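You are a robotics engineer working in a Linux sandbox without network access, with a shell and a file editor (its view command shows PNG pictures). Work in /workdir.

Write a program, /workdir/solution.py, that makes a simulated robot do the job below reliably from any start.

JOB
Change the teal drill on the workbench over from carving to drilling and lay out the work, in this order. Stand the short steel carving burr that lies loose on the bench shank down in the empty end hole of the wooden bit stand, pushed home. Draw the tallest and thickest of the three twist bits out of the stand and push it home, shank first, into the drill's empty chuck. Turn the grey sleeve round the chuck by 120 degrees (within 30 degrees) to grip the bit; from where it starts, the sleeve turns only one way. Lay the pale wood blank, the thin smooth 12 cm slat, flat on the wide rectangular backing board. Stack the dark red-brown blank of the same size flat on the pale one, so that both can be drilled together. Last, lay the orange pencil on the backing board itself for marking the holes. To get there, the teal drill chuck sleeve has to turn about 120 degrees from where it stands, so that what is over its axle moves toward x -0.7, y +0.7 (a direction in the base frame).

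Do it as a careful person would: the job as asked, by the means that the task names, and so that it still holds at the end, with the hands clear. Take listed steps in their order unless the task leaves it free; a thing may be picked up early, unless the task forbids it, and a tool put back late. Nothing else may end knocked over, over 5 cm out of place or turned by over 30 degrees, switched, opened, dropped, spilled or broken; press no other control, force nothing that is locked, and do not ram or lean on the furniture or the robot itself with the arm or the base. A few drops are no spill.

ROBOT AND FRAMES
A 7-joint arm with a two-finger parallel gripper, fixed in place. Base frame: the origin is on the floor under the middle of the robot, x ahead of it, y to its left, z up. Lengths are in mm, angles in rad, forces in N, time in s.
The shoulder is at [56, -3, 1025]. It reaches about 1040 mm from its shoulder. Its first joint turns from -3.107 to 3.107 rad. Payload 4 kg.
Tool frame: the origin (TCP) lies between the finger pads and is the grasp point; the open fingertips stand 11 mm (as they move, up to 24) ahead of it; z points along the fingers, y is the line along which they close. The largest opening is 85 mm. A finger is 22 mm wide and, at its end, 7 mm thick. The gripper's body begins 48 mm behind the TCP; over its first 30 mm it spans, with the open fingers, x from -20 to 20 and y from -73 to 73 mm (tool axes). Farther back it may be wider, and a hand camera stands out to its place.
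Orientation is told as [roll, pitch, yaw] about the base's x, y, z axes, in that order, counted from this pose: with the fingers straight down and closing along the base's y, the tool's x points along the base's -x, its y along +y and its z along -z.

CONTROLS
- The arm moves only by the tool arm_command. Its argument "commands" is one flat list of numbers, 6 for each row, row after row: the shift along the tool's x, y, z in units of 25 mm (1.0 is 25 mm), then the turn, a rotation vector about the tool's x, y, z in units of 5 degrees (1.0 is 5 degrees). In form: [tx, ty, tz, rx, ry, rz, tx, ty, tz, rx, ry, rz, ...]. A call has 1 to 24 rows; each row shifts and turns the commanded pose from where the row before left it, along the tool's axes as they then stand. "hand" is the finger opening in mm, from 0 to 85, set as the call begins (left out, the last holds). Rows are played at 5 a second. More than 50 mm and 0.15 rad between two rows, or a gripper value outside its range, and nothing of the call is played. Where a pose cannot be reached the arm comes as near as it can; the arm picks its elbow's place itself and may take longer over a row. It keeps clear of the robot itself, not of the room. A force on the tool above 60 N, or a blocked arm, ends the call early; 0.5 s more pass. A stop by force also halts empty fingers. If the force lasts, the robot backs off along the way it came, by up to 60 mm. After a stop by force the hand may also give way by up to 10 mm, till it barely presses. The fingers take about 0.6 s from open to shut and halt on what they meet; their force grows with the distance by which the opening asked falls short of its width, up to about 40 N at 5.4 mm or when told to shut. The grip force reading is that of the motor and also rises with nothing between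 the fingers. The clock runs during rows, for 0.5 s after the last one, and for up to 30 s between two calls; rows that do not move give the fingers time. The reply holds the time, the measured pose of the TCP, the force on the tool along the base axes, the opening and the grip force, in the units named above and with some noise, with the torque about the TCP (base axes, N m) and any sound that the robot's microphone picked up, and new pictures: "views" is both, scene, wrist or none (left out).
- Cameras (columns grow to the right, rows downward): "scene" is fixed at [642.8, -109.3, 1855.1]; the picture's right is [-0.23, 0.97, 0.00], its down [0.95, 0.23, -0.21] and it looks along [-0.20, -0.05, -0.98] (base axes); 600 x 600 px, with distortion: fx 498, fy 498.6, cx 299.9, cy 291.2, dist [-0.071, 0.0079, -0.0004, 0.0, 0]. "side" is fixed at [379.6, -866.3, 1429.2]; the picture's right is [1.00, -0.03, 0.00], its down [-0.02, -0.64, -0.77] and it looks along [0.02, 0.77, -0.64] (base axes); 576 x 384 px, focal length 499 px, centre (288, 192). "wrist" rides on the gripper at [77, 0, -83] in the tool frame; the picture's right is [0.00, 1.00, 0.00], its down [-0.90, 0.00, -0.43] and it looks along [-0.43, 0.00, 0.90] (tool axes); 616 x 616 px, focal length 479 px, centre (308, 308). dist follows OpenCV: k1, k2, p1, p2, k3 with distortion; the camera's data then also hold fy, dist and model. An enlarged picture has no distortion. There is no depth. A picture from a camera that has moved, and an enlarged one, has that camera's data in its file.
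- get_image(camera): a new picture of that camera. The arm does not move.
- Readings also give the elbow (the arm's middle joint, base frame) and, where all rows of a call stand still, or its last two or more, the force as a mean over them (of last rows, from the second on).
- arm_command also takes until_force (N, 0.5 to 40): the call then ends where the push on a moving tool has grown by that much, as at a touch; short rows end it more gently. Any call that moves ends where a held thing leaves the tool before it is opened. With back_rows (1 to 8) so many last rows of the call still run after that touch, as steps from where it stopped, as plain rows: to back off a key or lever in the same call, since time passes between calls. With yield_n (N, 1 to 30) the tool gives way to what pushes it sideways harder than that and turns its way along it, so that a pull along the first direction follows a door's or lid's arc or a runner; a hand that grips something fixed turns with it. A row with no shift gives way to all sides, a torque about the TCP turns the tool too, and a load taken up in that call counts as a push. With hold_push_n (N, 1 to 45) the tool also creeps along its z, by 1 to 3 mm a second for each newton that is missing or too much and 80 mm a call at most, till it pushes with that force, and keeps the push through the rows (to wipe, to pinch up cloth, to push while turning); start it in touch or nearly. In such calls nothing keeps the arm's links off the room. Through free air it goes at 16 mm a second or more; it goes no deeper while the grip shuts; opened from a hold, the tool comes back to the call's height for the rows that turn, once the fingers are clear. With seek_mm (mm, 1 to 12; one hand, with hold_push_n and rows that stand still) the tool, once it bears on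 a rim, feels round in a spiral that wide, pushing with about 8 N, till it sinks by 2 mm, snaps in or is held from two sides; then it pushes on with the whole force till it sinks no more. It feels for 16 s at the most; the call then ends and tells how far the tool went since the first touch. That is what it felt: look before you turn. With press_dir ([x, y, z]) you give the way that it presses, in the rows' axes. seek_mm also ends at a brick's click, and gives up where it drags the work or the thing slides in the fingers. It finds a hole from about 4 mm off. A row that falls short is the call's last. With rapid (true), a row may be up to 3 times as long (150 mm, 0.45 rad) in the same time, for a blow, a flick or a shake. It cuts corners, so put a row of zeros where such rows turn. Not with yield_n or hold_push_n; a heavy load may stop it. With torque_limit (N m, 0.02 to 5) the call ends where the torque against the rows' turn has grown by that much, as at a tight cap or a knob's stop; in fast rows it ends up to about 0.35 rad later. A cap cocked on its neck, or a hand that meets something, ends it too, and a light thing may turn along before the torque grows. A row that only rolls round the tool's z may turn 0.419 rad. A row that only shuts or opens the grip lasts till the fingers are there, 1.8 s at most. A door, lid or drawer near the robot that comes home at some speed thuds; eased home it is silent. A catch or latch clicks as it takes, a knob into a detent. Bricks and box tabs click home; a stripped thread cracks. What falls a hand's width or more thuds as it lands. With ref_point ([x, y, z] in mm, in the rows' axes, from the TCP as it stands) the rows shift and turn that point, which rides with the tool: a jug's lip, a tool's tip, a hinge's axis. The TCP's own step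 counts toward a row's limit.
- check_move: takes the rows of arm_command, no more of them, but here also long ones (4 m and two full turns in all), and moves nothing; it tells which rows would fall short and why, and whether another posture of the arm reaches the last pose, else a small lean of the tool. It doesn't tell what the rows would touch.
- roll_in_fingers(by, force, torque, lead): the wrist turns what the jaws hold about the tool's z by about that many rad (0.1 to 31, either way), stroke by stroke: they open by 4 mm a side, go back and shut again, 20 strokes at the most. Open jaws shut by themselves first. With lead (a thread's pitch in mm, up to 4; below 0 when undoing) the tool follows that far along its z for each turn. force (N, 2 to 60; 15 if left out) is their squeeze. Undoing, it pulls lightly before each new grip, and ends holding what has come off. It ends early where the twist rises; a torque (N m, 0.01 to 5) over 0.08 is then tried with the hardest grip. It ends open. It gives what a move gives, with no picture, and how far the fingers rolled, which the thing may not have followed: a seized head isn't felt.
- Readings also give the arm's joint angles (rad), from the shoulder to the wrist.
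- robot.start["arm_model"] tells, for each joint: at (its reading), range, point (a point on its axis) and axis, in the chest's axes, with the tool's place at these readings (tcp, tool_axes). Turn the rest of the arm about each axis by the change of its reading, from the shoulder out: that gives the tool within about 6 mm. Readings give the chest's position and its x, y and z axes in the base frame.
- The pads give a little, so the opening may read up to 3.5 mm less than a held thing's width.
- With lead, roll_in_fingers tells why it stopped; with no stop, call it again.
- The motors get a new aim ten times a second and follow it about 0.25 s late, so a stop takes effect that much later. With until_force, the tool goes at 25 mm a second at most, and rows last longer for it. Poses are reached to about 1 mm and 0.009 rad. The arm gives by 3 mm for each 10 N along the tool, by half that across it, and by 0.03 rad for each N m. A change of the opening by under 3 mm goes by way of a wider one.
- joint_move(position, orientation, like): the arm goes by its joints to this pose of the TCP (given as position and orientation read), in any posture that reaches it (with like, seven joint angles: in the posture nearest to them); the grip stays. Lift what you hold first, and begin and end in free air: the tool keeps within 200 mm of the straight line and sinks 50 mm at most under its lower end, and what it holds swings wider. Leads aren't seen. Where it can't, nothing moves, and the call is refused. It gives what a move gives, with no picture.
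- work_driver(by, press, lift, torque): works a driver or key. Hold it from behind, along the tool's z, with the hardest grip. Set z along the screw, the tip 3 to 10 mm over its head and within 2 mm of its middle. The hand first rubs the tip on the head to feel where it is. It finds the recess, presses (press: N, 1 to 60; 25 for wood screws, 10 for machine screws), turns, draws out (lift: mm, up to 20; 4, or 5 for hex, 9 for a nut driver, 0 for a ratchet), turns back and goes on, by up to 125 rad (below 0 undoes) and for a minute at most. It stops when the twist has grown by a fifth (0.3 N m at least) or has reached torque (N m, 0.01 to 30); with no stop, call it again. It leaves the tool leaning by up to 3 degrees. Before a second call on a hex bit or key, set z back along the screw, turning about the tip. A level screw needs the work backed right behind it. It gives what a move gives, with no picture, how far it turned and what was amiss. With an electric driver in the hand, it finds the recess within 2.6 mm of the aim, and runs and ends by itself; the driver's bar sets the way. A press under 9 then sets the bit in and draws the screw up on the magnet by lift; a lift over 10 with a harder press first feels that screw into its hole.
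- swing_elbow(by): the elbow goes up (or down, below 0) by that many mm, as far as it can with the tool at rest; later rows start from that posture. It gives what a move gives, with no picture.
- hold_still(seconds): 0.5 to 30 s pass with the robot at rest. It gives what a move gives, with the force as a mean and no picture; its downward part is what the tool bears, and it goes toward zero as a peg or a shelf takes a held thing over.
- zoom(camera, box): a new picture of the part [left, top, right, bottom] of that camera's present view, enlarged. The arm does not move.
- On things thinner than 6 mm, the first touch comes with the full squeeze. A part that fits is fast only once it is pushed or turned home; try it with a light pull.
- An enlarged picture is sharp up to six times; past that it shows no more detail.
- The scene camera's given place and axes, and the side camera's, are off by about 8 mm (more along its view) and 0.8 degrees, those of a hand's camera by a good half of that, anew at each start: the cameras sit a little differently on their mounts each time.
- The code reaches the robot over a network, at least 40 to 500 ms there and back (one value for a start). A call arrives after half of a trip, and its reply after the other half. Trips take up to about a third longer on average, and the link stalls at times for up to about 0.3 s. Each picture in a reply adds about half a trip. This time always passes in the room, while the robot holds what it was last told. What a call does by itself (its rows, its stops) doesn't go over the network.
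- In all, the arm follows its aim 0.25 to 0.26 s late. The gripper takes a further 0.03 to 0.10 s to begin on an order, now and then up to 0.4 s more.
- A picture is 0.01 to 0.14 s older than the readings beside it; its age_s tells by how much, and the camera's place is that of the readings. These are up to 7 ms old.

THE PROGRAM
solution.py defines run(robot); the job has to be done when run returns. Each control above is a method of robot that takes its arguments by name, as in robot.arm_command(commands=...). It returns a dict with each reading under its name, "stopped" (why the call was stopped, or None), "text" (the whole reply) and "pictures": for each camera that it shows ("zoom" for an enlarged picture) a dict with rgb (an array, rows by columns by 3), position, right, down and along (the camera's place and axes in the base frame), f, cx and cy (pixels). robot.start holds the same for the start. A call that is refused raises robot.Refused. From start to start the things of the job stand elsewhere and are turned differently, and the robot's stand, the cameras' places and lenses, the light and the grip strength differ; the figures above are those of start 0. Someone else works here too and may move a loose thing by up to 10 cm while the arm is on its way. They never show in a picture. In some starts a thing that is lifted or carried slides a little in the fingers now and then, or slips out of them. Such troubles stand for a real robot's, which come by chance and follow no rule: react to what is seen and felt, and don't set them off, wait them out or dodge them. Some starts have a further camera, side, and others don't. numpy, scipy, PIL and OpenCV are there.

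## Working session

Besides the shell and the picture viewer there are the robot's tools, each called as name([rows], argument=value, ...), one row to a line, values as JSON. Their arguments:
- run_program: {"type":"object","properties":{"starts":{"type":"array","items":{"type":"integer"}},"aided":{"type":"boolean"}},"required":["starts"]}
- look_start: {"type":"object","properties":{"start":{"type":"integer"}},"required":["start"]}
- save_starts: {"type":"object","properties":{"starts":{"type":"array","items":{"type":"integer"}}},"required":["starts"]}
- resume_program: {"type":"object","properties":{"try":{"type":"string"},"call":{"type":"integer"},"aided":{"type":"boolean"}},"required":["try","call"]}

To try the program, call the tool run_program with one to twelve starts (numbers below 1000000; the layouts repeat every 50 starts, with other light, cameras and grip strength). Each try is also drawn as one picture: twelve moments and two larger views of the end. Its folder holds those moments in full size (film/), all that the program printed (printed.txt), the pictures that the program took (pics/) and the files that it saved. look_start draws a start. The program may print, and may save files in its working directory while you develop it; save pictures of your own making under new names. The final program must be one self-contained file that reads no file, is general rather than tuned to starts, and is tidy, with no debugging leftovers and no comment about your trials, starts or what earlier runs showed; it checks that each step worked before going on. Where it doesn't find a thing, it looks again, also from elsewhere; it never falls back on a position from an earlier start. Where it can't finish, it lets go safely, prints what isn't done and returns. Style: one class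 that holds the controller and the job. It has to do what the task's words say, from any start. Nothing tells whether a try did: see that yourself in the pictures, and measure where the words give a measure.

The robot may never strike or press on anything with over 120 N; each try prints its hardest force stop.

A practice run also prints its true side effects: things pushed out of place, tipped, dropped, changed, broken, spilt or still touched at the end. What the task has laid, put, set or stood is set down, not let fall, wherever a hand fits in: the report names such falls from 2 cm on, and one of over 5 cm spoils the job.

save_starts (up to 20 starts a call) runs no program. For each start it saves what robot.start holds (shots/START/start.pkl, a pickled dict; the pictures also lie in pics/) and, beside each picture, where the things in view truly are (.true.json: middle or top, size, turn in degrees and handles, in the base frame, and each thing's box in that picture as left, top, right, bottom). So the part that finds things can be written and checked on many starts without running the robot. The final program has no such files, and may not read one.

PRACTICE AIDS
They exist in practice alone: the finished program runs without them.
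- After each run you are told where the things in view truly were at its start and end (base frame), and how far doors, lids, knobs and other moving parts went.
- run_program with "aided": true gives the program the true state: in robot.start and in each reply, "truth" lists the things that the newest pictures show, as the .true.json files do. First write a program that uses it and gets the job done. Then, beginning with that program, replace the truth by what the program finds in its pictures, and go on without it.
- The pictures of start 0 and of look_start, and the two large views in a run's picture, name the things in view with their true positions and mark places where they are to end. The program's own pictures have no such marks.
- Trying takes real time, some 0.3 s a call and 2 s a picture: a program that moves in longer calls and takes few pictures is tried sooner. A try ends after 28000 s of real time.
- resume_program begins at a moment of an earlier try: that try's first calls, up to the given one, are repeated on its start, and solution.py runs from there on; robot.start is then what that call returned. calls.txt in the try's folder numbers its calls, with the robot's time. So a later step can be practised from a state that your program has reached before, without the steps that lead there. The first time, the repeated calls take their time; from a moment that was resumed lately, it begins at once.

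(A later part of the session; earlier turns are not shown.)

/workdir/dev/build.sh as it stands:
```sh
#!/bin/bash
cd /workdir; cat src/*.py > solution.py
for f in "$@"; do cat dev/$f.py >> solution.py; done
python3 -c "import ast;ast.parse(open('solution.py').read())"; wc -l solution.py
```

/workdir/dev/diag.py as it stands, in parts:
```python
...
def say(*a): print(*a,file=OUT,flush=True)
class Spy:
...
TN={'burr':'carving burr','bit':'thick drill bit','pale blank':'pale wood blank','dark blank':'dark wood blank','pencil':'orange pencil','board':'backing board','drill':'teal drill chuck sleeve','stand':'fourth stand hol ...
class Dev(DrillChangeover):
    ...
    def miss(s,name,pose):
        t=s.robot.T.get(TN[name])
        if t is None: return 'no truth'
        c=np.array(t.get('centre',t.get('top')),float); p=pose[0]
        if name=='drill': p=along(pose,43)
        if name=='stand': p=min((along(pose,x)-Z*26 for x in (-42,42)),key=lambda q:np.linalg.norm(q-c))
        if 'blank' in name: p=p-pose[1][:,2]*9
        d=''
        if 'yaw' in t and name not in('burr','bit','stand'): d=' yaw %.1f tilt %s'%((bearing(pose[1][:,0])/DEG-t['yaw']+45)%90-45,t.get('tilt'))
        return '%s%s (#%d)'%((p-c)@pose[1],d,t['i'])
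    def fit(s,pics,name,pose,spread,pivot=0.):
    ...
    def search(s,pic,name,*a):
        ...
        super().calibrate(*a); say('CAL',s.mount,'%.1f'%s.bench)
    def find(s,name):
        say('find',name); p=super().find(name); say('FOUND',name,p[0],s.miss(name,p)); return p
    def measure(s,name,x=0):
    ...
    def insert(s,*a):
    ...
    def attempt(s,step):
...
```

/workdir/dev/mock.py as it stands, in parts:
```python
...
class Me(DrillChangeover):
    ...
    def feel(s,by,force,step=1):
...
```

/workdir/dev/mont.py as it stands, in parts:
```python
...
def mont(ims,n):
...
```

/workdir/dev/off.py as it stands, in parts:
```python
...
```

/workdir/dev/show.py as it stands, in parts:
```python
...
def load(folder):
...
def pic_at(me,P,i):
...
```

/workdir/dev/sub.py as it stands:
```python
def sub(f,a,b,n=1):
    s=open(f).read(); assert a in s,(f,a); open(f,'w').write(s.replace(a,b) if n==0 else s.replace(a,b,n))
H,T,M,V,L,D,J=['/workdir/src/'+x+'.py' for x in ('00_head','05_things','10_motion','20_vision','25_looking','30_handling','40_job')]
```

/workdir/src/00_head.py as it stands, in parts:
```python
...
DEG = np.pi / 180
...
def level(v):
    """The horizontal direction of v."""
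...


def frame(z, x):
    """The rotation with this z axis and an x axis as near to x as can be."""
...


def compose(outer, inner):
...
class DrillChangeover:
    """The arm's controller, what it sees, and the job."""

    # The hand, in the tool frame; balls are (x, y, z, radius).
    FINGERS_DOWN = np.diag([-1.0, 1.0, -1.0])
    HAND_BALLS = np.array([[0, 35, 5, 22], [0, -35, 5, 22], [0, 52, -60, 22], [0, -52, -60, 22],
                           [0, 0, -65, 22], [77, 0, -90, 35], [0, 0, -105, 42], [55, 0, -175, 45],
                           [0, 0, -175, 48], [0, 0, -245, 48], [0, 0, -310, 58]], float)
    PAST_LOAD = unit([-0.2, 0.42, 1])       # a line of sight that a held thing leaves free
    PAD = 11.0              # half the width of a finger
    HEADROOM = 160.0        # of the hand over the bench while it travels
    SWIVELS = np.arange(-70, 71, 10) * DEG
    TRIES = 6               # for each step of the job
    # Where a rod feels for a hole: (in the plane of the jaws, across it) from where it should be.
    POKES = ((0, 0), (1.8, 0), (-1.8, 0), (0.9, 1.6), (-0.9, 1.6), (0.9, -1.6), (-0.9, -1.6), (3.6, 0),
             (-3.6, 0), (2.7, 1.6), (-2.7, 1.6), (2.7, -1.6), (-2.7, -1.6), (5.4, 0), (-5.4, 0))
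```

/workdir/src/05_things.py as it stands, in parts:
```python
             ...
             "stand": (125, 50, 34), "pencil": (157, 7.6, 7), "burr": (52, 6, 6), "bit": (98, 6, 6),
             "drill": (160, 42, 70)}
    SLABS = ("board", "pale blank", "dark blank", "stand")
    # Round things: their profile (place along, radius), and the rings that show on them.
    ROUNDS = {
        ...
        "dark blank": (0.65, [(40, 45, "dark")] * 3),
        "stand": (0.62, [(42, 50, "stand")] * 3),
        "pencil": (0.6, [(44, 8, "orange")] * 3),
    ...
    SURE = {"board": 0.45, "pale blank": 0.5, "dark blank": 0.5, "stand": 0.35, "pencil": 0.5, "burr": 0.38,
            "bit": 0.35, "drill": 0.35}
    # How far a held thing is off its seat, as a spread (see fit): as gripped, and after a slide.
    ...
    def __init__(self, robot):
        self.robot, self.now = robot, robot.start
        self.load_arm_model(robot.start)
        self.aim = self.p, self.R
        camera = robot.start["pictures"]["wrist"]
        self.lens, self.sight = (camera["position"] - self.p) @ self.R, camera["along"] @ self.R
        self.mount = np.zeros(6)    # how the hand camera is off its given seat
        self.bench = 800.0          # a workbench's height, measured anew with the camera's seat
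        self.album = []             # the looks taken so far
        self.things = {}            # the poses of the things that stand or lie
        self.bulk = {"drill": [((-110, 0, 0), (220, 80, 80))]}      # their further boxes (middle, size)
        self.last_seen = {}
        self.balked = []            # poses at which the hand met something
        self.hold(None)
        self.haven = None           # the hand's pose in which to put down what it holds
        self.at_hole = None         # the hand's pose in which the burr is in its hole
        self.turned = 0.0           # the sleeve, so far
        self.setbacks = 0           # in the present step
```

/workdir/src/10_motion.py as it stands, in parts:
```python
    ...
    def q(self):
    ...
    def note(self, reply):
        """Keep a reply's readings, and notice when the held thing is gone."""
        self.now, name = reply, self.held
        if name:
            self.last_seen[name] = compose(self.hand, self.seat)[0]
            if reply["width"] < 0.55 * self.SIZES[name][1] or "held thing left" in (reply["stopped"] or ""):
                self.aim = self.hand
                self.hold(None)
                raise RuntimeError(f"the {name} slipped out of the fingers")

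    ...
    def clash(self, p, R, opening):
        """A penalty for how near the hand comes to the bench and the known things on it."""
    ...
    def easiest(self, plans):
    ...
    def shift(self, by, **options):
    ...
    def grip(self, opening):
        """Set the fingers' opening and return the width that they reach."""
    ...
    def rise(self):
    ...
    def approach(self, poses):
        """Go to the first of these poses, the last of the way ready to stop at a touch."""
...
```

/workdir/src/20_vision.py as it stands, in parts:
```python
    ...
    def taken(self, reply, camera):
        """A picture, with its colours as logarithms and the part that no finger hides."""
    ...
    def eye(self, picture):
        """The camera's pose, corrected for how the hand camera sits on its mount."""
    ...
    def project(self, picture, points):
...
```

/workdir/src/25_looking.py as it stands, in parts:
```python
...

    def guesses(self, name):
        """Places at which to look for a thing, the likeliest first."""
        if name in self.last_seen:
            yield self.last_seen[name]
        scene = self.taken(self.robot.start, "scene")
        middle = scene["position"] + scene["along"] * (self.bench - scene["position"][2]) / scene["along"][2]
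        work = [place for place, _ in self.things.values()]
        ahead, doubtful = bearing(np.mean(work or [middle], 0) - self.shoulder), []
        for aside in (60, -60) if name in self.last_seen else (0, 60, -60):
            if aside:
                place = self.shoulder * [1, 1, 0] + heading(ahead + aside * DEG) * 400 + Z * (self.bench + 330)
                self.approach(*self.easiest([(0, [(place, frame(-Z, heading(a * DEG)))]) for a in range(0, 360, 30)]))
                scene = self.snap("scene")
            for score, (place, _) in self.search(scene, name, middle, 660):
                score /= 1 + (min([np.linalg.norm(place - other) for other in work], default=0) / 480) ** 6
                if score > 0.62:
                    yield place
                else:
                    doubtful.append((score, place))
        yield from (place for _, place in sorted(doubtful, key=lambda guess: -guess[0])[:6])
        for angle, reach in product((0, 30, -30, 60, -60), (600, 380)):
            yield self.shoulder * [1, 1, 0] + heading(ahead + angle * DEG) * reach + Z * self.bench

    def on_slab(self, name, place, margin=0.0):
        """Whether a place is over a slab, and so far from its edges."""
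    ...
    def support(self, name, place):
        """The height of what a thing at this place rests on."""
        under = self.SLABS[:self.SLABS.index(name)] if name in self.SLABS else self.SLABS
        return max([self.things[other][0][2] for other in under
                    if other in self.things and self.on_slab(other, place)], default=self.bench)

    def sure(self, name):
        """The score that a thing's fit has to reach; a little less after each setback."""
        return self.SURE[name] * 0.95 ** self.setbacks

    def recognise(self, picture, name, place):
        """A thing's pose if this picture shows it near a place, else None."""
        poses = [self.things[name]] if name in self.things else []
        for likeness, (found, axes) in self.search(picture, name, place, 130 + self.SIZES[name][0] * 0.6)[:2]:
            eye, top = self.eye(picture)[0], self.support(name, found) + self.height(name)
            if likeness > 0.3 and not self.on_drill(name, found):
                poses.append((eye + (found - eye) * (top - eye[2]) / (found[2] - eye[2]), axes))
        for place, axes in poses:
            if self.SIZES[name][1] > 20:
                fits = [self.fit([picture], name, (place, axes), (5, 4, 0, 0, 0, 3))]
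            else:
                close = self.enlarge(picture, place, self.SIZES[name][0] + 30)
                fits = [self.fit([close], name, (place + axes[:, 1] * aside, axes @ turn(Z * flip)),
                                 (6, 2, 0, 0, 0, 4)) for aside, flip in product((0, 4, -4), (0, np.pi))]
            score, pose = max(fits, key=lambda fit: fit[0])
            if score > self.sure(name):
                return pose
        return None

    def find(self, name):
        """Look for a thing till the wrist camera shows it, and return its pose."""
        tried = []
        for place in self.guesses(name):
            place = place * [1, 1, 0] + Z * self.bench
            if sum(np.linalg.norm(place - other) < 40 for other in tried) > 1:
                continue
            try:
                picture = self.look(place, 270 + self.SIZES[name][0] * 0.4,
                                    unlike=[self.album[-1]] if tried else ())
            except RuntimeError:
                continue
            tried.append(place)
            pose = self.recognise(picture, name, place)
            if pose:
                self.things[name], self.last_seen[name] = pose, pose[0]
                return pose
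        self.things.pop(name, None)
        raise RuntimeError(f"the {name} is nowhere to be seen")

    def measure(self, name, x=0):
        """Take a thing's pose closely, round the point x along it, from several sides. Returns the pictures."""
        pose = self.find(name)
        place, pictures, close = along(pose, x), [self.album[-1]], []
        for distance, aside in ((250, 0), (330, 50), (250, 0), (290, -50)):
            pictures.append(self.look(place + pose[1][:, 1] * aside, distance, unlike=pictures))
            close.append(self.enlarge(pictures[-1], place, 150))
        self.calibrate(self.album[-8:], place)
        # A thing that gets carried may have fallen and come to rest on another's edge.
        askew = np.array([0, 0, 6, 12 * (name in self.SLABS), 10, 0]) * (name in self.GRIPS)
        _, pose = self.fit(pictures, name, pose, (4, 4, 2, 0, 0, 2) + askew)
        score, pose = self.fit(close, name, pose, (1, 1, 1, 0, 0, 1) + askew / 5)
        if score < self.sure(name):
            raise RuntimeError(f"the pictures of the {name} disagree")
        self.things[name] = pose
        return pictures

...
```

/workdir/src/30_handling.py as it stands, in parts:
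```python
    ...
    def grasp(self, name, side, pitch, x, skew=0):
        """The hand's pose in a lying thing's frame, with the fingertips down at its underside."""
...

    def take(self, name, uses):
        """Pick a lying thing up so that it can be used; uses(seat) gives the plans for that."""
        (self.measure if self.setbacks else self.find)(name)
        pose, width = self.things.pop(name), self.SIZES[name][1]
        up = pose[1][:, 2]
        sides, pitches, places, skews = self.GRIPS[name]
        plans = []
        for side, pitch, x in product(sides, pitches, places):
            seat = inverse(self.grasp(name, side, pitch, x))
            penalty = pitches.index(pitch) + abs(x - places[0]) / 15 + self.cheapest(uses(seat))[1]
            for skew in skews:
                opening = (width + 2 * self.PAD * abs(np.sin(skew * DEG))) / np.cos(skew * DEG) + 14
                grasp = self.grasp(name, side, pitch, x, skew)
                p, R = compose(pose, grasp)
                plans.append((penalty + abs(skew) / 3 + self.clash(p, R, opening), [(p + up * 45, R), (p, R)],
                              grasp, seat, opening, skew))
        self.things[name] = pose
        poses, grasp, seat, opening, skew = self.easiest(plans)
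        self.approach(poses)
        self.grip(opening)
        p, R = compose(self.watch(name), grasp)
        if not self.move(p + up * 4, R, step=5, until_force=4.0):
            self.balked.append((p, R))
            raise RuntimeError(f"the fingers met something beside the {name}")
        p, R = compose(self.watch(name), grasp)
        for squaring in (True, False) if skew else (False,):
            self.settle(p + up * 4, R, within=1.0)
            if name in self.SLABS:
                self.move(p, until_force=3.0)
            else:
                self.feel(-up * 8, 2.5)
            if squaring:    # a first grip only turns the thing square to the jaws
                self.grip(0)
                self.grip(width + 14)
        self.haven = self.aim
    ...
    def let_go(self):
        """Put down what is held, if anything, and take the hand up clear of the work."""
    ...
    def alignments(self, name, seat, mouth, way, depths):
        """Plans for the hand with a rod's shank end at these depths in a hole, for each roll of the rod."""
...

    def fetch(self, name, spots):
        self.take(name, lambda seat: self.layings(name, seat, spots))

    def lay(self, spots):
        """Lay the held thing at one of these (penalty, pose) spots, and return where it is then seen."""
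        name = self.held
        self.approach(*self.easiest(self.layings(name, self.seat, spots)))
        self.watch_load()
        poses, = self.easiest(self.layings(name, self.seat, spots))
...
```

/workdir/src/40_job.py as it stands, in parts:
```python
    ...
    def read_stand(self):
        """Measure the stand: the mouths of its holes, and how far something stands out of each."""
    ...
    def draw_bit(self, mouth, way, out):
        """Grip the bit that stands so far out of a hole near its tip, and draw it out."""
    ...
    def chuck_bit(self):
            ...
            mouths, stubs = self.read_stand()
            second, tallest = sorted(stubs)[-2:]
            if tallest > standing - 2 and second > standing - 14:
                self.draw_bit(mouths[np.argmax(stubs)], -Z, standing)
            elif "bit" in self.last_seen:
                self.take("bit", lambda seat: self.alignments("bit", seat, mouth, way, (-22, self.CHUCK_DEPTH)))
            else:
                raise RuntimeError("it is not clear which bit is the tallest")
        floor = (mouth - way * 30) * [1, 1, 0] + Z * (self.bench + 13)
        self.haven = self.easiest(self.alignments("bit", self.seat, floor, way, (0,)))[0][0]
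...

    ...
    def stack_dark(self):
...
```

View /tmp/v/o.png

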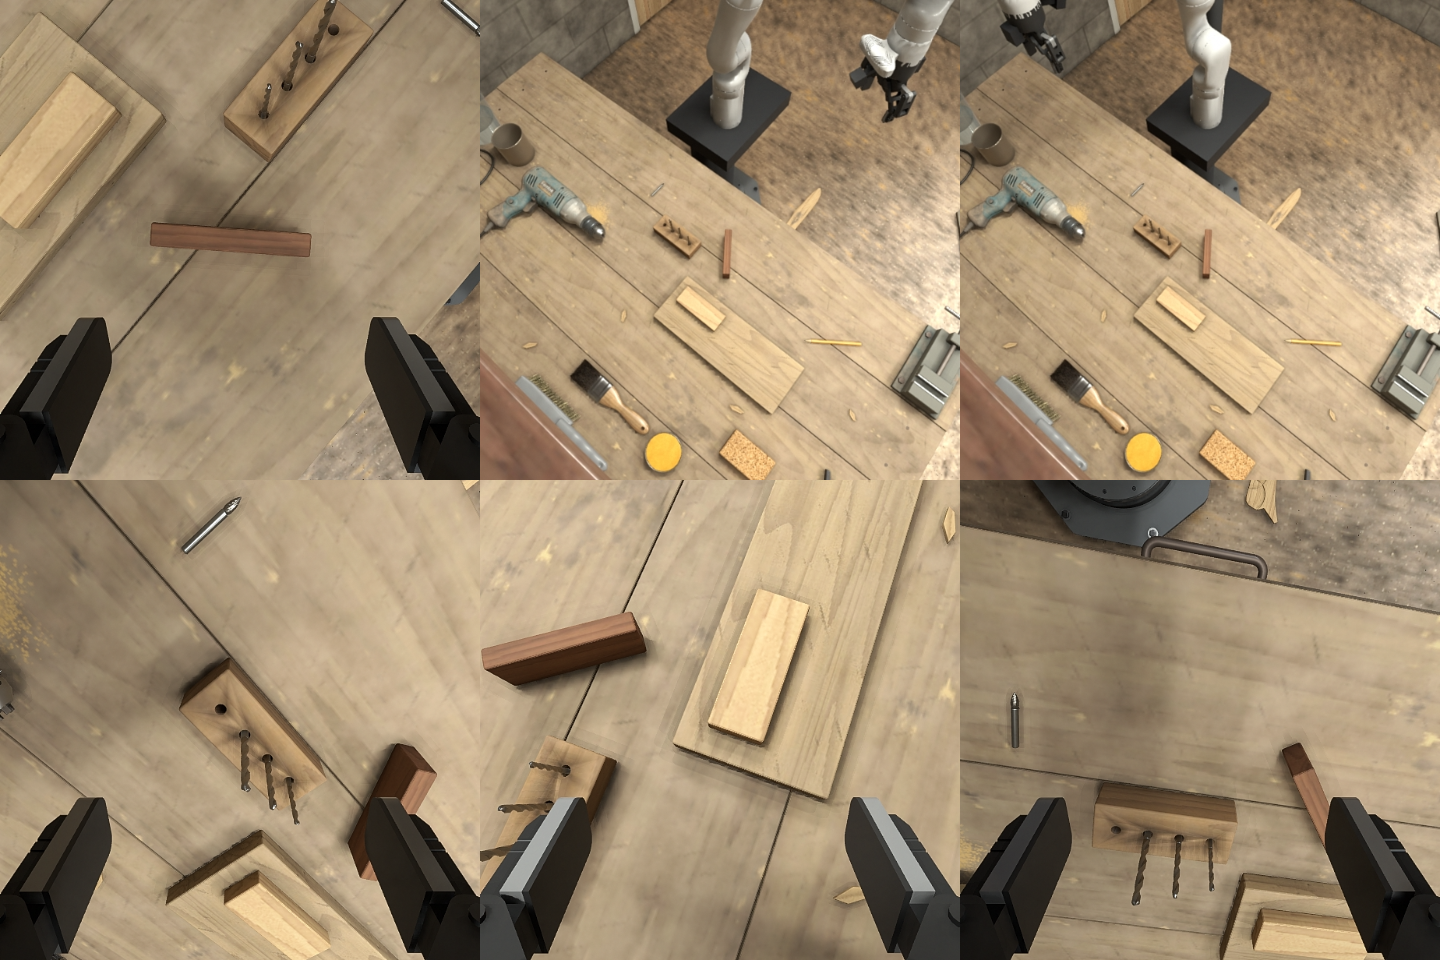

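```bash
cd /workdir/dev; cat > /tmp/p.py <<'E'
from sub import *
sub(H,'TRIES = 6 ','TRIES = 9 ')
sub(T,'''             "drill": (160, 42, 70)}
    SLABS = ("board", "pale blank", "dark blank", "stand")
''','''             "drill": (160, 42, 70), "pale blank on edge": (120, 18, 45), "dark blank on edge": (120, 18, 45)}
    SLABS = ("board", "stand", "pale blank", "dark blank", "pale blank on edge", "dark blank on edge")
''')
sub(T,'''        "stand": (0.62,''','''        "pale blank on edge": (0.55, [(40, 18, "pale")] * 3),
        "dark blank on edge": (0.55, [(40, 18, "dark")] * 3),
        "stand": (0.62,''')
sub(T,'''"bit": 0.35, "drill": 0.35}''','''"bit": 0.35, "drill": 0.35, "pale blank on edge": 0.55, "dark blank on edge": 0.55}''')
sub(M,'raise RuntimeError(f"the {name} slipped','raise InterruptedError(f"the {name} slipped')
sub(L,'''    def guesses(self, name):
        """Places at which to look for a thing, the likeliest first."""
''','''    def guesses(self, name, *guises):
        """Places at which to look for a thing, the likeliest first."""
''')
sub(L,'''            for score, (place, _) in self.search(scene, name, middle, 660):
''','''            finds = [find for guise in (name, *guises) for find in self.search(scene, guise, middle, 660)]
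            for score, (place, _) in finds:
''')
sub(L,'''        under = self.SLABS[:self.SLABS.index(name)] if name in self.SLABS else self.SLABS
        return max([self.things[other][0][2] for other in under
                    if other in self.things and self.on_slab(other, place)], default=self.bench)
''','''        under = [other for other in self.SLABS if other in self.things and not name.startswith(other)
                 and name not in ("board", "stand", "drill") and self.on_slab(other, place)]
        return max([self.things[other][0][2] for other in under], default=self.bench)
''')
sub(L,'0.95 ** self.setbacks','0.95 ** min(self.setbacks, 4)')
sub(L,'''    def find(self, name):
        """Look for a thing till the wrist camera shows it, and return its pose."""
        tried = []
        for place in self.guesses(name):
''','''    def find(self, name, *guises):
        """Look till the wrist camera shows a thing, maybe in one of these other guises, and return its pose."""
        tried = []
        for place in self.guesses(name, *guises):
''')
sub(L,'''            pose = self.recognise(picture, name, place)
            if pose:
                self.things[name], self.last_seen[name] = pose, pose[0]
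                return pose
''','''            for guise in (name, *guises):
                pose = self.recognise(picture, guise, place)
                if pose:
                    self.things.pop(name, None)
                    self.things[guise], self.last_seen[name] = pose, pose[0]
                    return pose
''')
sub(D,'''    def take(self, name, uses):''','''    def shove(self, name):
        """Move a thing sideways with the shut fingers, toward where there is more room.

        One that stands on its edge is tipped over; one that lies is drawn along by its top.
        """
        pose, (_, width, height) = self.things.pop(name), self.SIZES[name]
        standing, plans = height > 2 * width, []
        for side, pitch, way in product((1, -1), (0, 20, 40), np.outer((1, -1), level(pose[1][:, 1]))):
            p, R = compose(pose, self.grasp(name, side, pitch, 0))
            start = p + (Z * 32 - way * 25 if standing else Z * (height + 8) + way * 5)
            penalty = pitch / 15 + self.clash(p + way * 32, R, max(width, height) + 14) + self.clash(start, R, 0)
            plans.append((penalty, [(start + Z * 35, R), (start, R)], way))
        poses, way = self.easiest(plans)
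        self.approach(poses)
        self.grip(0)
        self.approach(poses[1:])
        if not standing:
            self.feel(-Z * 15, 4.0)
        self.shift(way * (36 if standing else 25), step=4, until_force=12.0)
        self.shift(Z * 35)

    def take(self, name, uses):''')
sub(D,'''            for skew in skews:
                opening = (width + 2 * self.PAD * abs(np.sin(skew * DEG))) / np.cos(skew * DEG) + 14
''','''            for skew, play in product(skews, (14, 6)):
                opening = (width + 2 * self.PAD * abs(np.sin(skew * DEG))) / np.cos(skew * DEG) + play
''')
sub(D,'''                plans.append((penalty + abs(skew) / 3 + self.clash(p, R, opening), [(p + up * 45, R), (p, R)],
                              grasp, seat, opening, skew))
''','''                plans.append((penalty + abs(skew) / 3 - play / 4 + self.clash(p, R, opening),
                              [(p + up * 45, R), (p, R)], grasp, seat, opening, skew))
''')
sub(D,'''            self.balked.append((p, R))
            raise RuntimeError(f"the fingers met''','''            self.balked.append((p, R))
            self.shift(up * 35)
            if self.setbacks > 1:
                self.shove(name)
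            raise RuntimeError(f"the fingers met''')
sub(D,'''    def fetch(self, name, spots):
''','''    def fetch(self, name, spots):
        """Pick a thing up so that it can be laid at one of these (penalty, pose) spots."""
        on_edge = name + " on edge"
        if self.setbacks and on_edge in self.SIZES:
            self.find(name, on_edge)
            if on_edge in self.things:
                self.shove(on_edge)
''')
sub('/workdir/dev/diag.py',"""    def find(s,name):
        say('find',name); p=super().find(name); say('FOUND',name,p[0],s.miss(name,p)); return p""","""    def find(s,name,*g):
        say('find',name); p=super().find(name,*g); say('FOUND',name if name in s.things else g,p[0],s.miss(name,p)); return p""")
E
python3 -c "import sys;sys.path.insert(0,'.');exec(open('/tmp/p.py').read())"
cat > /tmp/a.py <<'E'
import sys; sys.path.insert(0,'/workdir/dev')
from show import *
L,P,N,me=load('016_start8'); me.mount,me.bench=N[-1][-2:]
c=np.array([363,-387,822.]); n=0
for p in P:
    if p['i']>211 and not p['file'].endswith('zoom.png'):
        pic=take(me,p); u=me.project(pic,c)
        if (u>60).all() and (u<550).all() and n<7:
            n+=1; r=me.search(pic,'dark blank on edge',c*[1,1,0]+Z*800,660 if p['cam']=='scene' else 200)
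            print(p['i'],p['cam'],[(round(float(s),2),np.round(q[0][:2]-c[:2]).tolist()) for s,q in r], '%.2f'%me.fit([pic],'dark blank on edge',r[0][1],(5,4,0,0,0,3))[0])
# false positives: flat blanks' pictures
for f in('014_start1','014_start2','014_start57'):
    L,P,N,me=load(f); me.mount,me.bench=N[-1][-2:]
    for nm in('pale blank','dark blank'):
        n=[n for n in N if n[2]==nm][0]; pic=pic_at(me,P,n[1]); sc=me.taken({'pictures':{'scene':P[0] if P[0]['cam']=='scene' else [q for q in P if q['cam']=='scene'][0]}},'scene')
        print(f,nm,[round(float(s),2) for s,q in me.search(pic,nm+' on edge',n[6][0],200)],[round(float(s),2) for s,q in me.search(sc,nm+' on edge',n[6][0],660)])
E
OMP_NUM_THREADS=1 python3 /tmp/a.py; grep -n "left the" ../runs/016_start8/calls.txt | head; sed -n 200,215p ../runs/016_start8/calls.txt | cut -c1-120
```

```text
215 wrist [(1.18, [1.0, -2.0]), (0.22, [-130.0, -26.0]), (0.17, [80.0, -92.0]), (0.16, [44.0, -134.0])] 0.77
218 scene [(1.13, [-11.0, -8.0]), (0.33, [-244.0, -568.0]), (0.25, [38.0, -566.0]), (0.19, [220.0, -250.0])] 0.66
222 scene [(1.14, [-11.0, -8.0]), (0.32, [-244.0, -568.0]), (0.25, [36.0, -566.0]), (0.2, [-606.0, 152.0])] 0.65
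226 wrist [(0.19, [-69.0, -155.0]), (0.18, [78.0, -86.0]), (0.16, [-132.0, -24.0]), (0.15, [28.0, -131.0])] 0.42
241 wrist [(0.63, [0.0, 0.0]), (0.2, [20.0, -122.0]), (0.15, [90.0, -106.0])] 0.75
245 wrist [(0.35, [-28.0, 39.0]), (0.28, [-128.0, 2.0]), (0.2, [6.0, -72.0]), (0.17, [36.0, -114.0])] 0.78
253 wrist [(0.61, [0.0, 3.0]), (0.2, [26.0, -50.0]), (0.16, [116.0, 42.0])] 0.71
014_start1 pale blank [0.33, 0.31, 0.26, 0.26] [0.62, 0.6, 0.56, 0.5]
014_start1 dark blank [0.35, 0.18, 0.15] [0.32, 0.19, 0.18, 0.18]
014_start2 pale blank [0.41, 0.38, 0.37, 0.33] [0.55, 0.54, 0.48, 0.44]
014_start2 dark blank [0.3] [0.3, 0.25, 0.2, 0.2]
014_start57 pale blank [0.31, 0.31, 0.31, 0.27] [0.66, 0.62, 0.57, 0.51]
014_start57 dark blank [0.3] [0.32, 0.23, 0.22, 0.2]
200 347.7 s arm_command
201 348.5 s arm_command
202 350.1 s arm_command
203 351.8 s arm_command
204 353.8 s arm_command
205 356.2 s joint_move
206 357.1 s arm_command
207 357.2 s get_image
208 361.8 s joint_move
209 362.6 s arm_command
210 364.6 s arm_command
211 364.7 s get_image
212 367.4 s joint_move
213 368.2 s arm_command
214 369.6 s arm_command
215 369.8 s get_image
```

```bash
cd /workdir/dev; cat > /tmp/p.py <<'E'
from sub import *
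sub(T,'"pale blank on edge": 0.55, "dark blank on edge": 0.55}','"pale blank on edge": 0.62, "dark blank on edge": 0.62}')
sub(L,'''                    self.things.pop(name, None)
                    self.things[guise], self.last_seen[name] = pose, pose[0]
                    return pose
''','''                    self.things = {other: self.things[other] for other in self.things.keys() - {name, *guises}}
                    self.things[guise] = pose
                    self.last_seen[name] = self.last_seen[guise] = pose[0]
                    return pose
''')
sub(L,'''                    self.things = {other: self.things[other] for other in self.things.keys() - {name, *guises}}
''','''                    for other in (name, *guises):
                        self.things.pop(other, None)
''')
sub(D,'''                self.shove(on_edge)
''','''                self.measure(on_edge)
                self.shove(on_edge)
''')
sub('/workdir/dev/diag.py',"t=s.robot.T.get(TN[name])","t=s.robot.T.get(TN[name.replace(' on edge','')])")
E
python3 -c "import sys;sys.path.insert(0,'.');exec(open('/tmp/p.py').read())"
cat > edge.py <<'E'

class Edge(Dev):
    def run(s):
        s.rise(); s.grip(85)
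        for n in('stand','board','pale blank','pencil'): s.find(n)
        s.read_stand(); s.find('board'); s.find('pale blank')
        s.last_seen['dark blank']=np.array([362.,-379,990])
        s.setbacks=1; s.stack_dark(); s.setbacks=0
        # lay the pencil close along the board, push it flush, then fetch it
        b=s.things['board']; sy=np.sign((s.shoulder-b[0])@b[1][:,1]); sx=np.sign((s.things['pale blank'][0]-b[0])@b[1][:,0])
        spot=compose(b,(np.array([-sx*60,sy*(65+24),-22+3.5]),np.eye(3)))
        s.fetch('pencil',[(0,spot)]); pose=s.lay([(0,spot)])
        way=-b[1][:,1]*sy; R=frame(-Z,b[1][:,0]*sx); p=pose[0]-way*22+Z*23
        s.approach([(p+Z*30,R),(p,R)]); s.grip(0); s.approach([(p,R)]); s.feel(way*45,3); s.shift(-way*10); s.rise()
        s.attempt(s.lay_pencil)
Dev=Edge
E
./build.sh diag edge
```

```text
1302 solution.py
```

resume_program(try="016_start8", call=206, aided=true)

```text
start 8: the program crashed; ended at 354 s after 0 calls; force stops 0; side effects: blank was dropped, not set down; blank doesn't lie flat; picture: runs/017_start8/film.png
truly, at the start (base frame, mm): carving burr middle [90.0, -354.0, 803.0], turned 28.0 degrees; fourth stand hole top [188.0, -430.0, 808.0], turned -90.0 degrees; thick drill bit middle [216.0, -430.0, 857.0], turned 180.0 degrees; teal drill chuck mouth top [54.0, -554.0, 835.0], turned 89.0 degrees; teal drill chuck sleeve middle [41.0, -554.0, 835.0], turned to 0.0 degrees (shut 0.0, open 240.0); pale wood blank middle [532.0, -407.0, 809.0], turned -135.0 degrees; backing board top [500.0, -560.0, 822.0], turned -90.0 degrees; dark wood blank middle [653.0, -263.0, 809.0], turned -89.0 degrees; orange pencil middle [701.0, -400.0, 803.0], turned -145.0 degrees; medium drill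 bit middle [244.0, -430.0, 852.0], turned -180.0 degrees; thin drill bit middle [272.0, -430.0, 847.0], turned 180.0 degrees; wooden bit stand middle [230.0, -430.0, 817.0], turned 180.0 degrees; teal drill chuck middle [51.0, -554.0, 835.0], turned to 0.0 degrees (shut 0.0, open 360.0); teal drill middle [-97.0, -630.0, 827.0], turned 0.0 degrees; teal drill direction switch middle [-130.0, -596.0, 827.0], slid to -0.0 (shut 0.0, open 6.0)
truly, at the end (base frame, mm): carving burr middle [90.0, -354.0, 803.0], turned 28.0 degrees; fourth stand hole top [188.0, -430.0, 808.0], turned -90.0 degrees; thick drill bit middle [216.0, -430.0, 857.0], turned 180.0 degrees; teal drill chuck mouth top [54.0, -554.0, 835.0], turned 89.0 degrees; teal drill chuck sleeve middle [41.0, -554.0, 835.0], turned to 0.0 degrees (shut 0.0, open 240.0); pale wood blank middle [402.0, -540.0, 831.0], turned -180.0 degrees; backing board top [500.0, -560.0, 822.0], turned -90.0 degrees; dark wood blank middle [436.0, -491.0, 836.0], turned -90.0 degrees; orange pencil middle [701.0, -400.0, 803.0], turned -145.0 degrees
truly, parts that move: teal drill chuck sleeve turns from 0 (shut) to 240 (open) degrees: 0 at the start, 0 to 0 on the way, 0 at the end; teal drill chuck turns from 0 (shut) to 360 (open) degrees: 0 at the start, 0 to 0 on the way, 0 at the end; teal drill direction switch slides from 0 (shut) to 6 (open) mm: -0 at the start, -0 to -0 on the way, -0 at the end; teal drill trigger slides from 0 (shut) to 9 (open) mm: -0 at the start, -0 to -0 on the way, -0 at the end; teal drill lock button slides from 0 (shut) to 4 (open) mm: -0 at the start, -0 to -0 on the way, -0 at the end; vice screw bar turns from -2700 (shut) to 1350 (open) degrees: 0 at the start, 0 to 0 on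 the way, 0 at the end; vice jaw slides from -30 (shut) to 15 (open) mm: 0 at the start, 0 to 0 on the way, 0 at the end
Traceback (most recent call last):
  File "solution.py", line 1284, in run
    spy=Spy(robot); me=Dev(spy)
                       ~~~^^^^^
  File "solution.py", line 166, in __init__
    camera = robot.start["pictures"]["wrist"]
             ~~~~~~~~~~~~~~~~~~~~~~~^^^^^^^^^
KeyError: 'wrist'
```

```bash
cd /workdir/dev; python3 - <<'E'
from sub import sub
sub('diag.py',"    spy=Spy(robot); me","""    if 'wrist' not in robot.start.get('pictures',{}): robot.start['pictures']={**robot.get_image(camera='wrist')['pictures'],**robot.get_image(camera='scene')['pictures']}
    spy=Spy(robot); me""")
sub('edge.py',"s.setbacks=1; s.stack_dark(); s.setbacks=0","""
        for s.setbacks in range(1,7):
            try: s.let_go(); s.stack_dark(); break
            except Exception as e: say('SETBACK',e); print(e)
        s.setbacks=0""".strip())
sub('edge.py',"np.array([362.,-379,990])","np.array([438.,-500,990])")
E
./build.sh diag edge
```

```text
1306 solution.py
```

resume_program(try="016_start8", call=206, aided=true)

```text
start 8: the program crashed; ended at 1000 s after 362 calls; force stops 0; side effects: orange pencil is still touched; blank is still touched; blank was dropped, not set down; blank doesn't lie flat; picture: runs/018_start8/film.png
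truly, at the start (base frame, mm): carving burr middle [90.0, -354.0, 803.0], turned 28.0 degrees; fourth stand hole top [188.0, -430.0, 808.0], turned -90.0 degrees; thick drill bit middle [216.0, -430.0, 857.0], turned 180.0 degrees; teal drill chuck mouth top [54.0, -554.0, 835.0], turned 89.0 degrees; teal drill chuck sleeve middle [41.0, -554.0, 835.0], turned to 0.0 degrees (shut 0.0, open 240.0); pale wood blank middle [532.0, -407.0, 809.0], turned -135.0 degrees; backing board top [500.0, -560.0, 822.0], turned -90.0 degrees; dark wood blank middle [653.0, -263.0, 809.0], turned -89.0 degrees; orange pencil middle [701.0, -400.0, 803.0], turned -145.0 degrees; medium drill bit middle [244.0, -430.0, 852.0], turned -180.0 degrees; thin drill bit middle [272.0, -430.0, 847.0], turned 180.0 degrees; wooden bit stand middle [230.0, -430.0, 817.0], turned 180.0 degrees; teal drill chuck middle [51.0, -554.0, 835.0], turned to 0.0 degrees (shut 0.0, open 360.0); teal drill middle [-97.0, -630.0, 827.0], turned 0.0 degrees; teal drill direction switch middle [-130.0, -596.0, 827.0], slid to -0.0 (shut 0.0, open 6.0)
truly, at the end (base frame, mm): carving burr middle [90.0, -354.0, 803.0], turned 28.0 degrees; fourth stand hole top [188.0, -430.0, 808.0], turned -90.0 degrees; thick drill bit middle [216.0, -430.0, 857.0], turned 180.0 degrees; teal drill chuck mouth top [54.0, -554.0, 835.0], turned 89.0 degrees; teal drill chuck sleeve middle [41.0, -554.0, 835.0], turned to 0.0 degrees (shut 0.0, open 240.0); pale wood blank middle [403.0, -541.0, 831.0], turned -180.0 degrees; backing board top [500.0, -560.0, 822.0], turned -90.0 degrees; dark wood blank middle [436.0, -491.0, 836.0], turned -90.0 degrees; orange pencil middle [430.0, -471.0, 843.0], turned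 -180.0 degrees; backing board middle [500.0, -560.0, 811.0], turned -180.0 degrees; medium drill bit middle [244.0, -430.0, 852.0], turned -180.0 degrees; wooden bit stand middle [230.0, -430.0, 817.0], turned 180.0 degrees; wood paring middle [260.0, -670.0, 802.0], turned -60.0 degrees; wood paring middle [610.0, -665.0, 802.0], turned 10.0 degrees; paint brush middle [370.0, -830.0, 808.0], turned -180.0 degrees; sanding block middle [690.0, -730.0, 815.0], turned 180.0 degrees
truly, parts that move: teal drill chuck sleeve turns from 0 (shut) to 240 (open) degrees: 0 at the start, 0 to 0 on the way, 0 at the end; teal drill chuck turns from 0 (shut) to 360 (open) degrees: 0 at the start, 0 to 0 on the way, 0 at the end; teal drill direction switch slides from 0 (shut) to 6 (open) mm: -0 at the start, -0 to -0 on the way, -0 at the end; middle bench drawer slides from 0 (shut) to 360 (open) mm: 0 at the start, 0 to 0 on the way, 0 at the end; teal drill trigger slides from 0 (shut) to 9 (open) mm: -0 at the start, -0 to -0 on the way, -0 at the end; teal drill lock button slides from 0 (shut) to 4 (open) mm: -0 at the start, -0 to -0 on the way, -0 at the end; vice jaw slides from -30 (shut) to 15 (open) mm: 0 at the start, 0 to 0 on the way, 0 at the end; spring clamp arm turns from 0 (shut) to 42 (open) degrees: -0 at the start, -0 to -0 on the way, -0 at the end
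the pictures of the pale blank disagree
the pictures of the pale blank disagree
the pictures of the pale blank disagree
the pictures of the pale blank disagree
the pictures of the pale blank disagree
the pictures of the pale blank disagree
calls 361 cpu 58
Traceback (most recent call last):
  File "solution.py", line 1286, in run
    try: me.run()
         ~~~~~~^^
  File "solution.py", line 1302, in run
    s.fetch('pencil',[(0,spot)]); pose=s.lay([(0,spot)])
                                       ~~~~~^^^^^^^^^^^^
  File "solution.py", line 1005, in lay
    self.approach(*self.easiest(self.layings(name, self.seat, spots)))
    ~~~~~~~~~~~~~^^^^^^^^^^^^^^^^^^^^^^^^^^^^^^^^^^^^^^^^^^^^^^^^^^^^^
  File "solution.py", line 448, in approach
    raise RuntimeError("something is in the hand's way")
RuntimeError: something is in the hand's way
```

```bash
cd /workdir; grep -E "^(SETB|MEAS|FOUND|find|  fit (pale|dark)|  search (pale|dark))" runs/018_start8/diag.txt | cut -c1-150 | head -24; ls runs/018_start8/pics | head -60 | tr '\n' ' '
```

```text
find stand
FOUND stand [ 233.1 -429.7  834. ] [3.1 0.2 0. ] (#5)
find board
FOUND board [ 499.  -557.4  822. ] [-1.   2.6 11. ] yaw 0.2 tilt 0 (#17)
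find pale blank
  search pale blank scene [(0.34, [606.0, -611.0]), (0.33, [606.0, -521.0]), (0.28, [249.0, -626.0]), (0.27, [372.0, -605.0])] 1s
  search pale blank scene [(0.34, [606.0, -611.0]), (0.32, [606.0, -521.0]), (0.27, [249.0, -626.0]), (0.27, [21.0, -398.0])] 1s
  search pale blank scene [(0.34, [606.0, -611.0]), (0.33, [606.0, -521.0]), (0.28, [-324.0, -254.0]), (0.27, [249.0, -626.0])] 2s
  search pale blank wrist [(0.37, [617.0, -516.0]), (0.31, [617.0, -606.0]), (0.29, [653.0, -561.0]), (0.25, [530.0, -558.0])] 0s
  fit pale blank 1 (5.0, 4.0, 0.0, 0.0, 0.0, 3.0) 0.36 moved [-3.9 -0.9  0. ] [0. 0. 0.]
  fit pale blank 1 (5.0, 4.0, 0.0, 0.0, 0.0, 3.0) 0.35 moved [-3.9  7.4  0. ] [ 0.   0.  -0.5]
  search pale blank wrist [(0.38, [620.0, -516.0]), (0.28, [620.0, -597.0]), (0.27, [578.0, -561.0]), (0.27, [740.0, -603.0])] 0s
  fit pale blank 1 (5.0, 4.0, 0.0, 0.0, 0.0, 3.0) 0.37 moved [-5.4 -2.6  0. ] [0.  0.  0.1]
  search pale blank wrist [(0.32, [653.0, -564.0]), (0.3, [617.0, -516.0]), (0.25, [694.0, -718.0]), (0.25, [617.0, -606.0])] 0s
  fit pale blank 1 (5.0, 4.0, 0.0, 0.0, 0.0, 3.0) 0.57 moved [5.6 0.4 0. ] [ 0.   0.  -0.2]
FOUND pale blank [ 649.3 -555.5  840. ] [ -15.6 -247.3    0. ] yaw 0.0 tilt 0 (#42)
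find pencil
FOUND pencil [ 706.4 -393.7  803.5] [-8.  -2.1  0.5] yaw -0.4 tilt 0 (#47)
find stand
FOUND stand [ 227.3 -429.5  834. ] [-2.7  0.2  0. ] (#51)
MEASURED stand [ 0.2 -0.3  0. ] (#75)
find board
FOUND board [ 499.9 -560.1  822. ] [-0.1 -0.1 11. ] yaw 0.1 tilt 0 (#80)
find pale blank
244_wrist.json 244_wrist.png 245_scene.json 245_scene.png 250_wrist.json 250_wrist.png 253_scene.json 253_scene.png 257_scene.json 257_scene.png 262_wrist.json 262_wrist.png 265_scene.json 265_scene.png 269_scene.json 269_scene.png 274_wrist.json 274_wrist.png 281_wrist.json 281_wrist.png 288_wrist.json 288_wrist.png 293_wrist.json 293_wrist.png 294_zoom.json 294_zoom.png 298_wrist.json 298_wrist.png 302_wrist.json 302_wrist.png 303_zoom.json 303_zoom.png 309_wrist.json 309_wrist.png 310_zoom.json 310_zoom.png 314_wrist.json 314_wrist.png 315_zoom.json 315_zoom.png 322_wrist.json 322_wrist.png 323_zoom.json 323_zoom.png 329_wrist.json 329_wrist.png 333_wrist.json 333_wrist.png 337_wrist.json 337_wrist.png 341_wrist.json 341_wrist.png 344_wrist.json 344_wrist.png 351_wrist.json 351_wrist.png 352_zoom.json 352_zoom.png 361_wrist.json 361_wrist.png 
```

```bash
cd /workdir/dev; cat > /tmp/a.py <<'E'
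import sys; sys.path.insert(0,'/workdir/dev')
from show import *
L,P,N,me=load('018_start8')
n=[n for n in N if n[2]=='pale blank' and n[4][0]==1][0]
ps=[p for p in P if p['i']<=n[1]][-9:]
cv2.imwrite('/tmp/v/o.png',mont([cv2.resize(p['rgb'][...,::-1],(400,400)) for p in ps[:1]+ps[2::2]],3))
print([t for t in L[n[1]][2]['truth'] if 'dark' in t['name']])
E
OMP_NUM_THREADS=1 python3 /tmp/a.py
```

```text
[{'name': 'dark wood blank', 'centre': [436.0, -491.0, 836.0], 'size': [120.0, 45.0, 18.0], 'yaw': -90.0, 'tilt': 28, 'foot_top_z': [800.0, 872.0]}]
```

View /tmp/v/o.png

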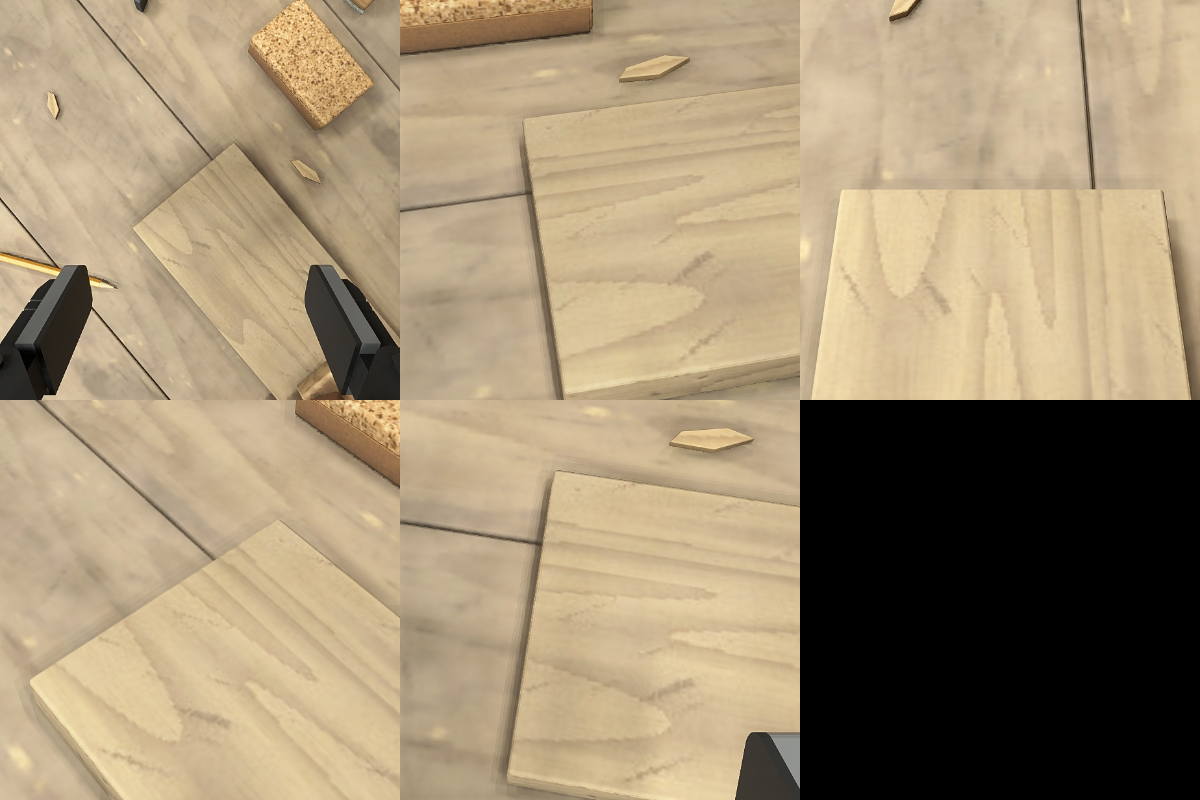

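```bash
cd /workdir; python3 - <<'E'
import glob,re,collections,numpy as np
S=collections.defaultdict(list); F=collections.defaultdict(list)
for f in sorted(glob.glob('runs/01[3456]_*/diag.txt')):
    last=None; fits=[]
    for l in open(f):
        m=re.match(r'  search (.*?) wrist (.*) \d+s',l)
        if m: last=(m[1],eval(m[2])); fits=[]
        m=re.match(r'  fit (.*?) 1 \(.*?\) ([\d.]+)',l)
        if m: fits.append(float(m[2]))
        m=re.match(r'FOUND (.*?) \[(.*?)\] \[(.*?)\]',l)
        if m and last and last[0]==m[1]:
            p=np.array(m[2].split(),float); e=np.array(m[3].split(),float)
            if np.abs(e[:2]).max()<15:
                S[m[1]].append(max([s for s,q in last[1] if np.linalg.norm(np.array(q)-p[:2])<30],default=0)); F[m[1]].append(max(fits[-6:]))
for k in S: print(k,len(S[k]),'likeness',np.sort(S[k])[:10].tolist(),np.median(S[k]),'\n    fit',np.sort(F[k])[:6].tolist(),np.median(F[k]))
E
```

```text
stand 87 likeness [0.42, 0.44, 0.49, 0.5, 0.55, 0.57, 0.58, 0.61, 0.61, 0.61] 0.8 
    fit [0.39, 0.41, 0.44, 0.45, 0.46, 0.47] 0.6
drill 80 likeness [0.5, 0.51, 0.51, 0.52, 0.53, 0.55, 0.58, 0.58, 0.58, 0.58] 0.705 
    fit [0.49, 0.53, 0.55, 0.55, 0.55, 0.56] 0.62
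burr 63 likeness [0.38, 0.41, 0.42, 0.43, 0.43, 0.49, 0.57, 0.59, 0.63, 0.63] 0.9 
    fit [0.34, 0.35, 0.36, 0.36, 0.36, 0.37] 0.58
board 59 likeness [0.28, 0.29, 0.29, 0.29, 0.3, 0.31, 0.32, 0.32, 0.32, 0.34] 0.64 
    fit [0.54, 0.54, 0.54, 0.63, 0.64, 0.65] 0.73
pencil 70 likeness [0.54, 0.62, 0.63, 0.67, 0.68, 0.69, 0.69, 0.69, 0.7, 0.71] 0.91 
    fit [0.6, 0.66, 0.66, 0.67, 0.69, 0.7] 0.81
dark blank 85 likeness [0.4, 0.49, 0.49, 0.49, 0.5, 0.51, 0.54, 0.55, 0.55, 0.55] 1.05 
    fit [0.59, 0.69, 0.71, 0.72, 0.72, 0.73] 0.8
pale blank 82 likeness [0.5, 0.51, 0.52, 0.52, 0.52, 0.54, 0.56, 0.56, 0.57, 0.58] 0.785 
    fit [0.61, 0.68, 0.69, 0.71, 0.71, 0.71] 0.8
bit 7 likeness [0.41, 0.43, 0.58, 0.58, 0.59, 0.65, 0.77] 0.58 
    fit [0.41, 0.43, 0.43, 0.44, 0.51, 0.53] 0.44
```

```bash
cd /workdir/dev; cat > /tmp/p.py <<'E'
from sub import *
sub(L,'if likeness > 0.3 and','if likeness > 0.35 and')
sub(L,'''        if score < self.sure(name):
            raise RuntimeError(f"the pictures of''','''        if score < self.sure(name):
            del self.things[name], self.last_seen[name]
            raise RuntimeError(f"the pictures of''')
sub(J,'''            second, tallest = sorted(stubs)[-2:]
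            if tallest > standing - 2 and second > standing - 14:
                self.draw_bit(mouths[np.argmax(stubs)], -Z, standing)
            elif "bit" in self.last_seen:
                self.take("bit", lambda seat: self.alignments("bit", seat, mouth, way, (-22, self.CHUCK_DEPTH)))
            else:
                raise RuntimeError("it is not clear which bit is the tallest")
''','''            if self.bit_hole is None:
                if max(stubs) < max(standing - 4, sorted(stubs)[-2] + 3):
                    raise RuntimeError("it is not clear which bit is the tallest")
                self.bit_hole = mouths[np.argmax(stubs)]
            hole = np.argmin(np.linalg.norm(mouths - self.bit_hole, axis=1))
            if stubs[hole] > standing / 2:
                self.draw_bit(mouths[hole], -Z, standing)
            else:
                self.take("bit", lambda seat: self.alignments("bit", seat, mouth, way, (-22, self.CHUCK_DEPTH)))
''')
sub(T,'''        self.turned = 0.0 ''','''        self.bit_hole = None        # the mouth of the hole in which the thick bit stood
        self.turned = 0.0 ''')
sub('edge.py',"for n in('stand','board','pale blank','pencil'): s.find(n)","for n in('stand','board','pencil'): s.find(n)")
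sub('edge.py',"s.find('board'); s.find('pale blank')","s.find('board'); s.things['pale blank']=(np.array([402,-540,840.]),np.eye(3)); s.last_seen['pale blank']=s.things['pale blank'][0]")
E
python3 -c "import sys;sys.path.insert(0,'.');exec(open('/tmp/p.py').read())"; ./build.sh diag edge
```

```text
1310 solution.py
```

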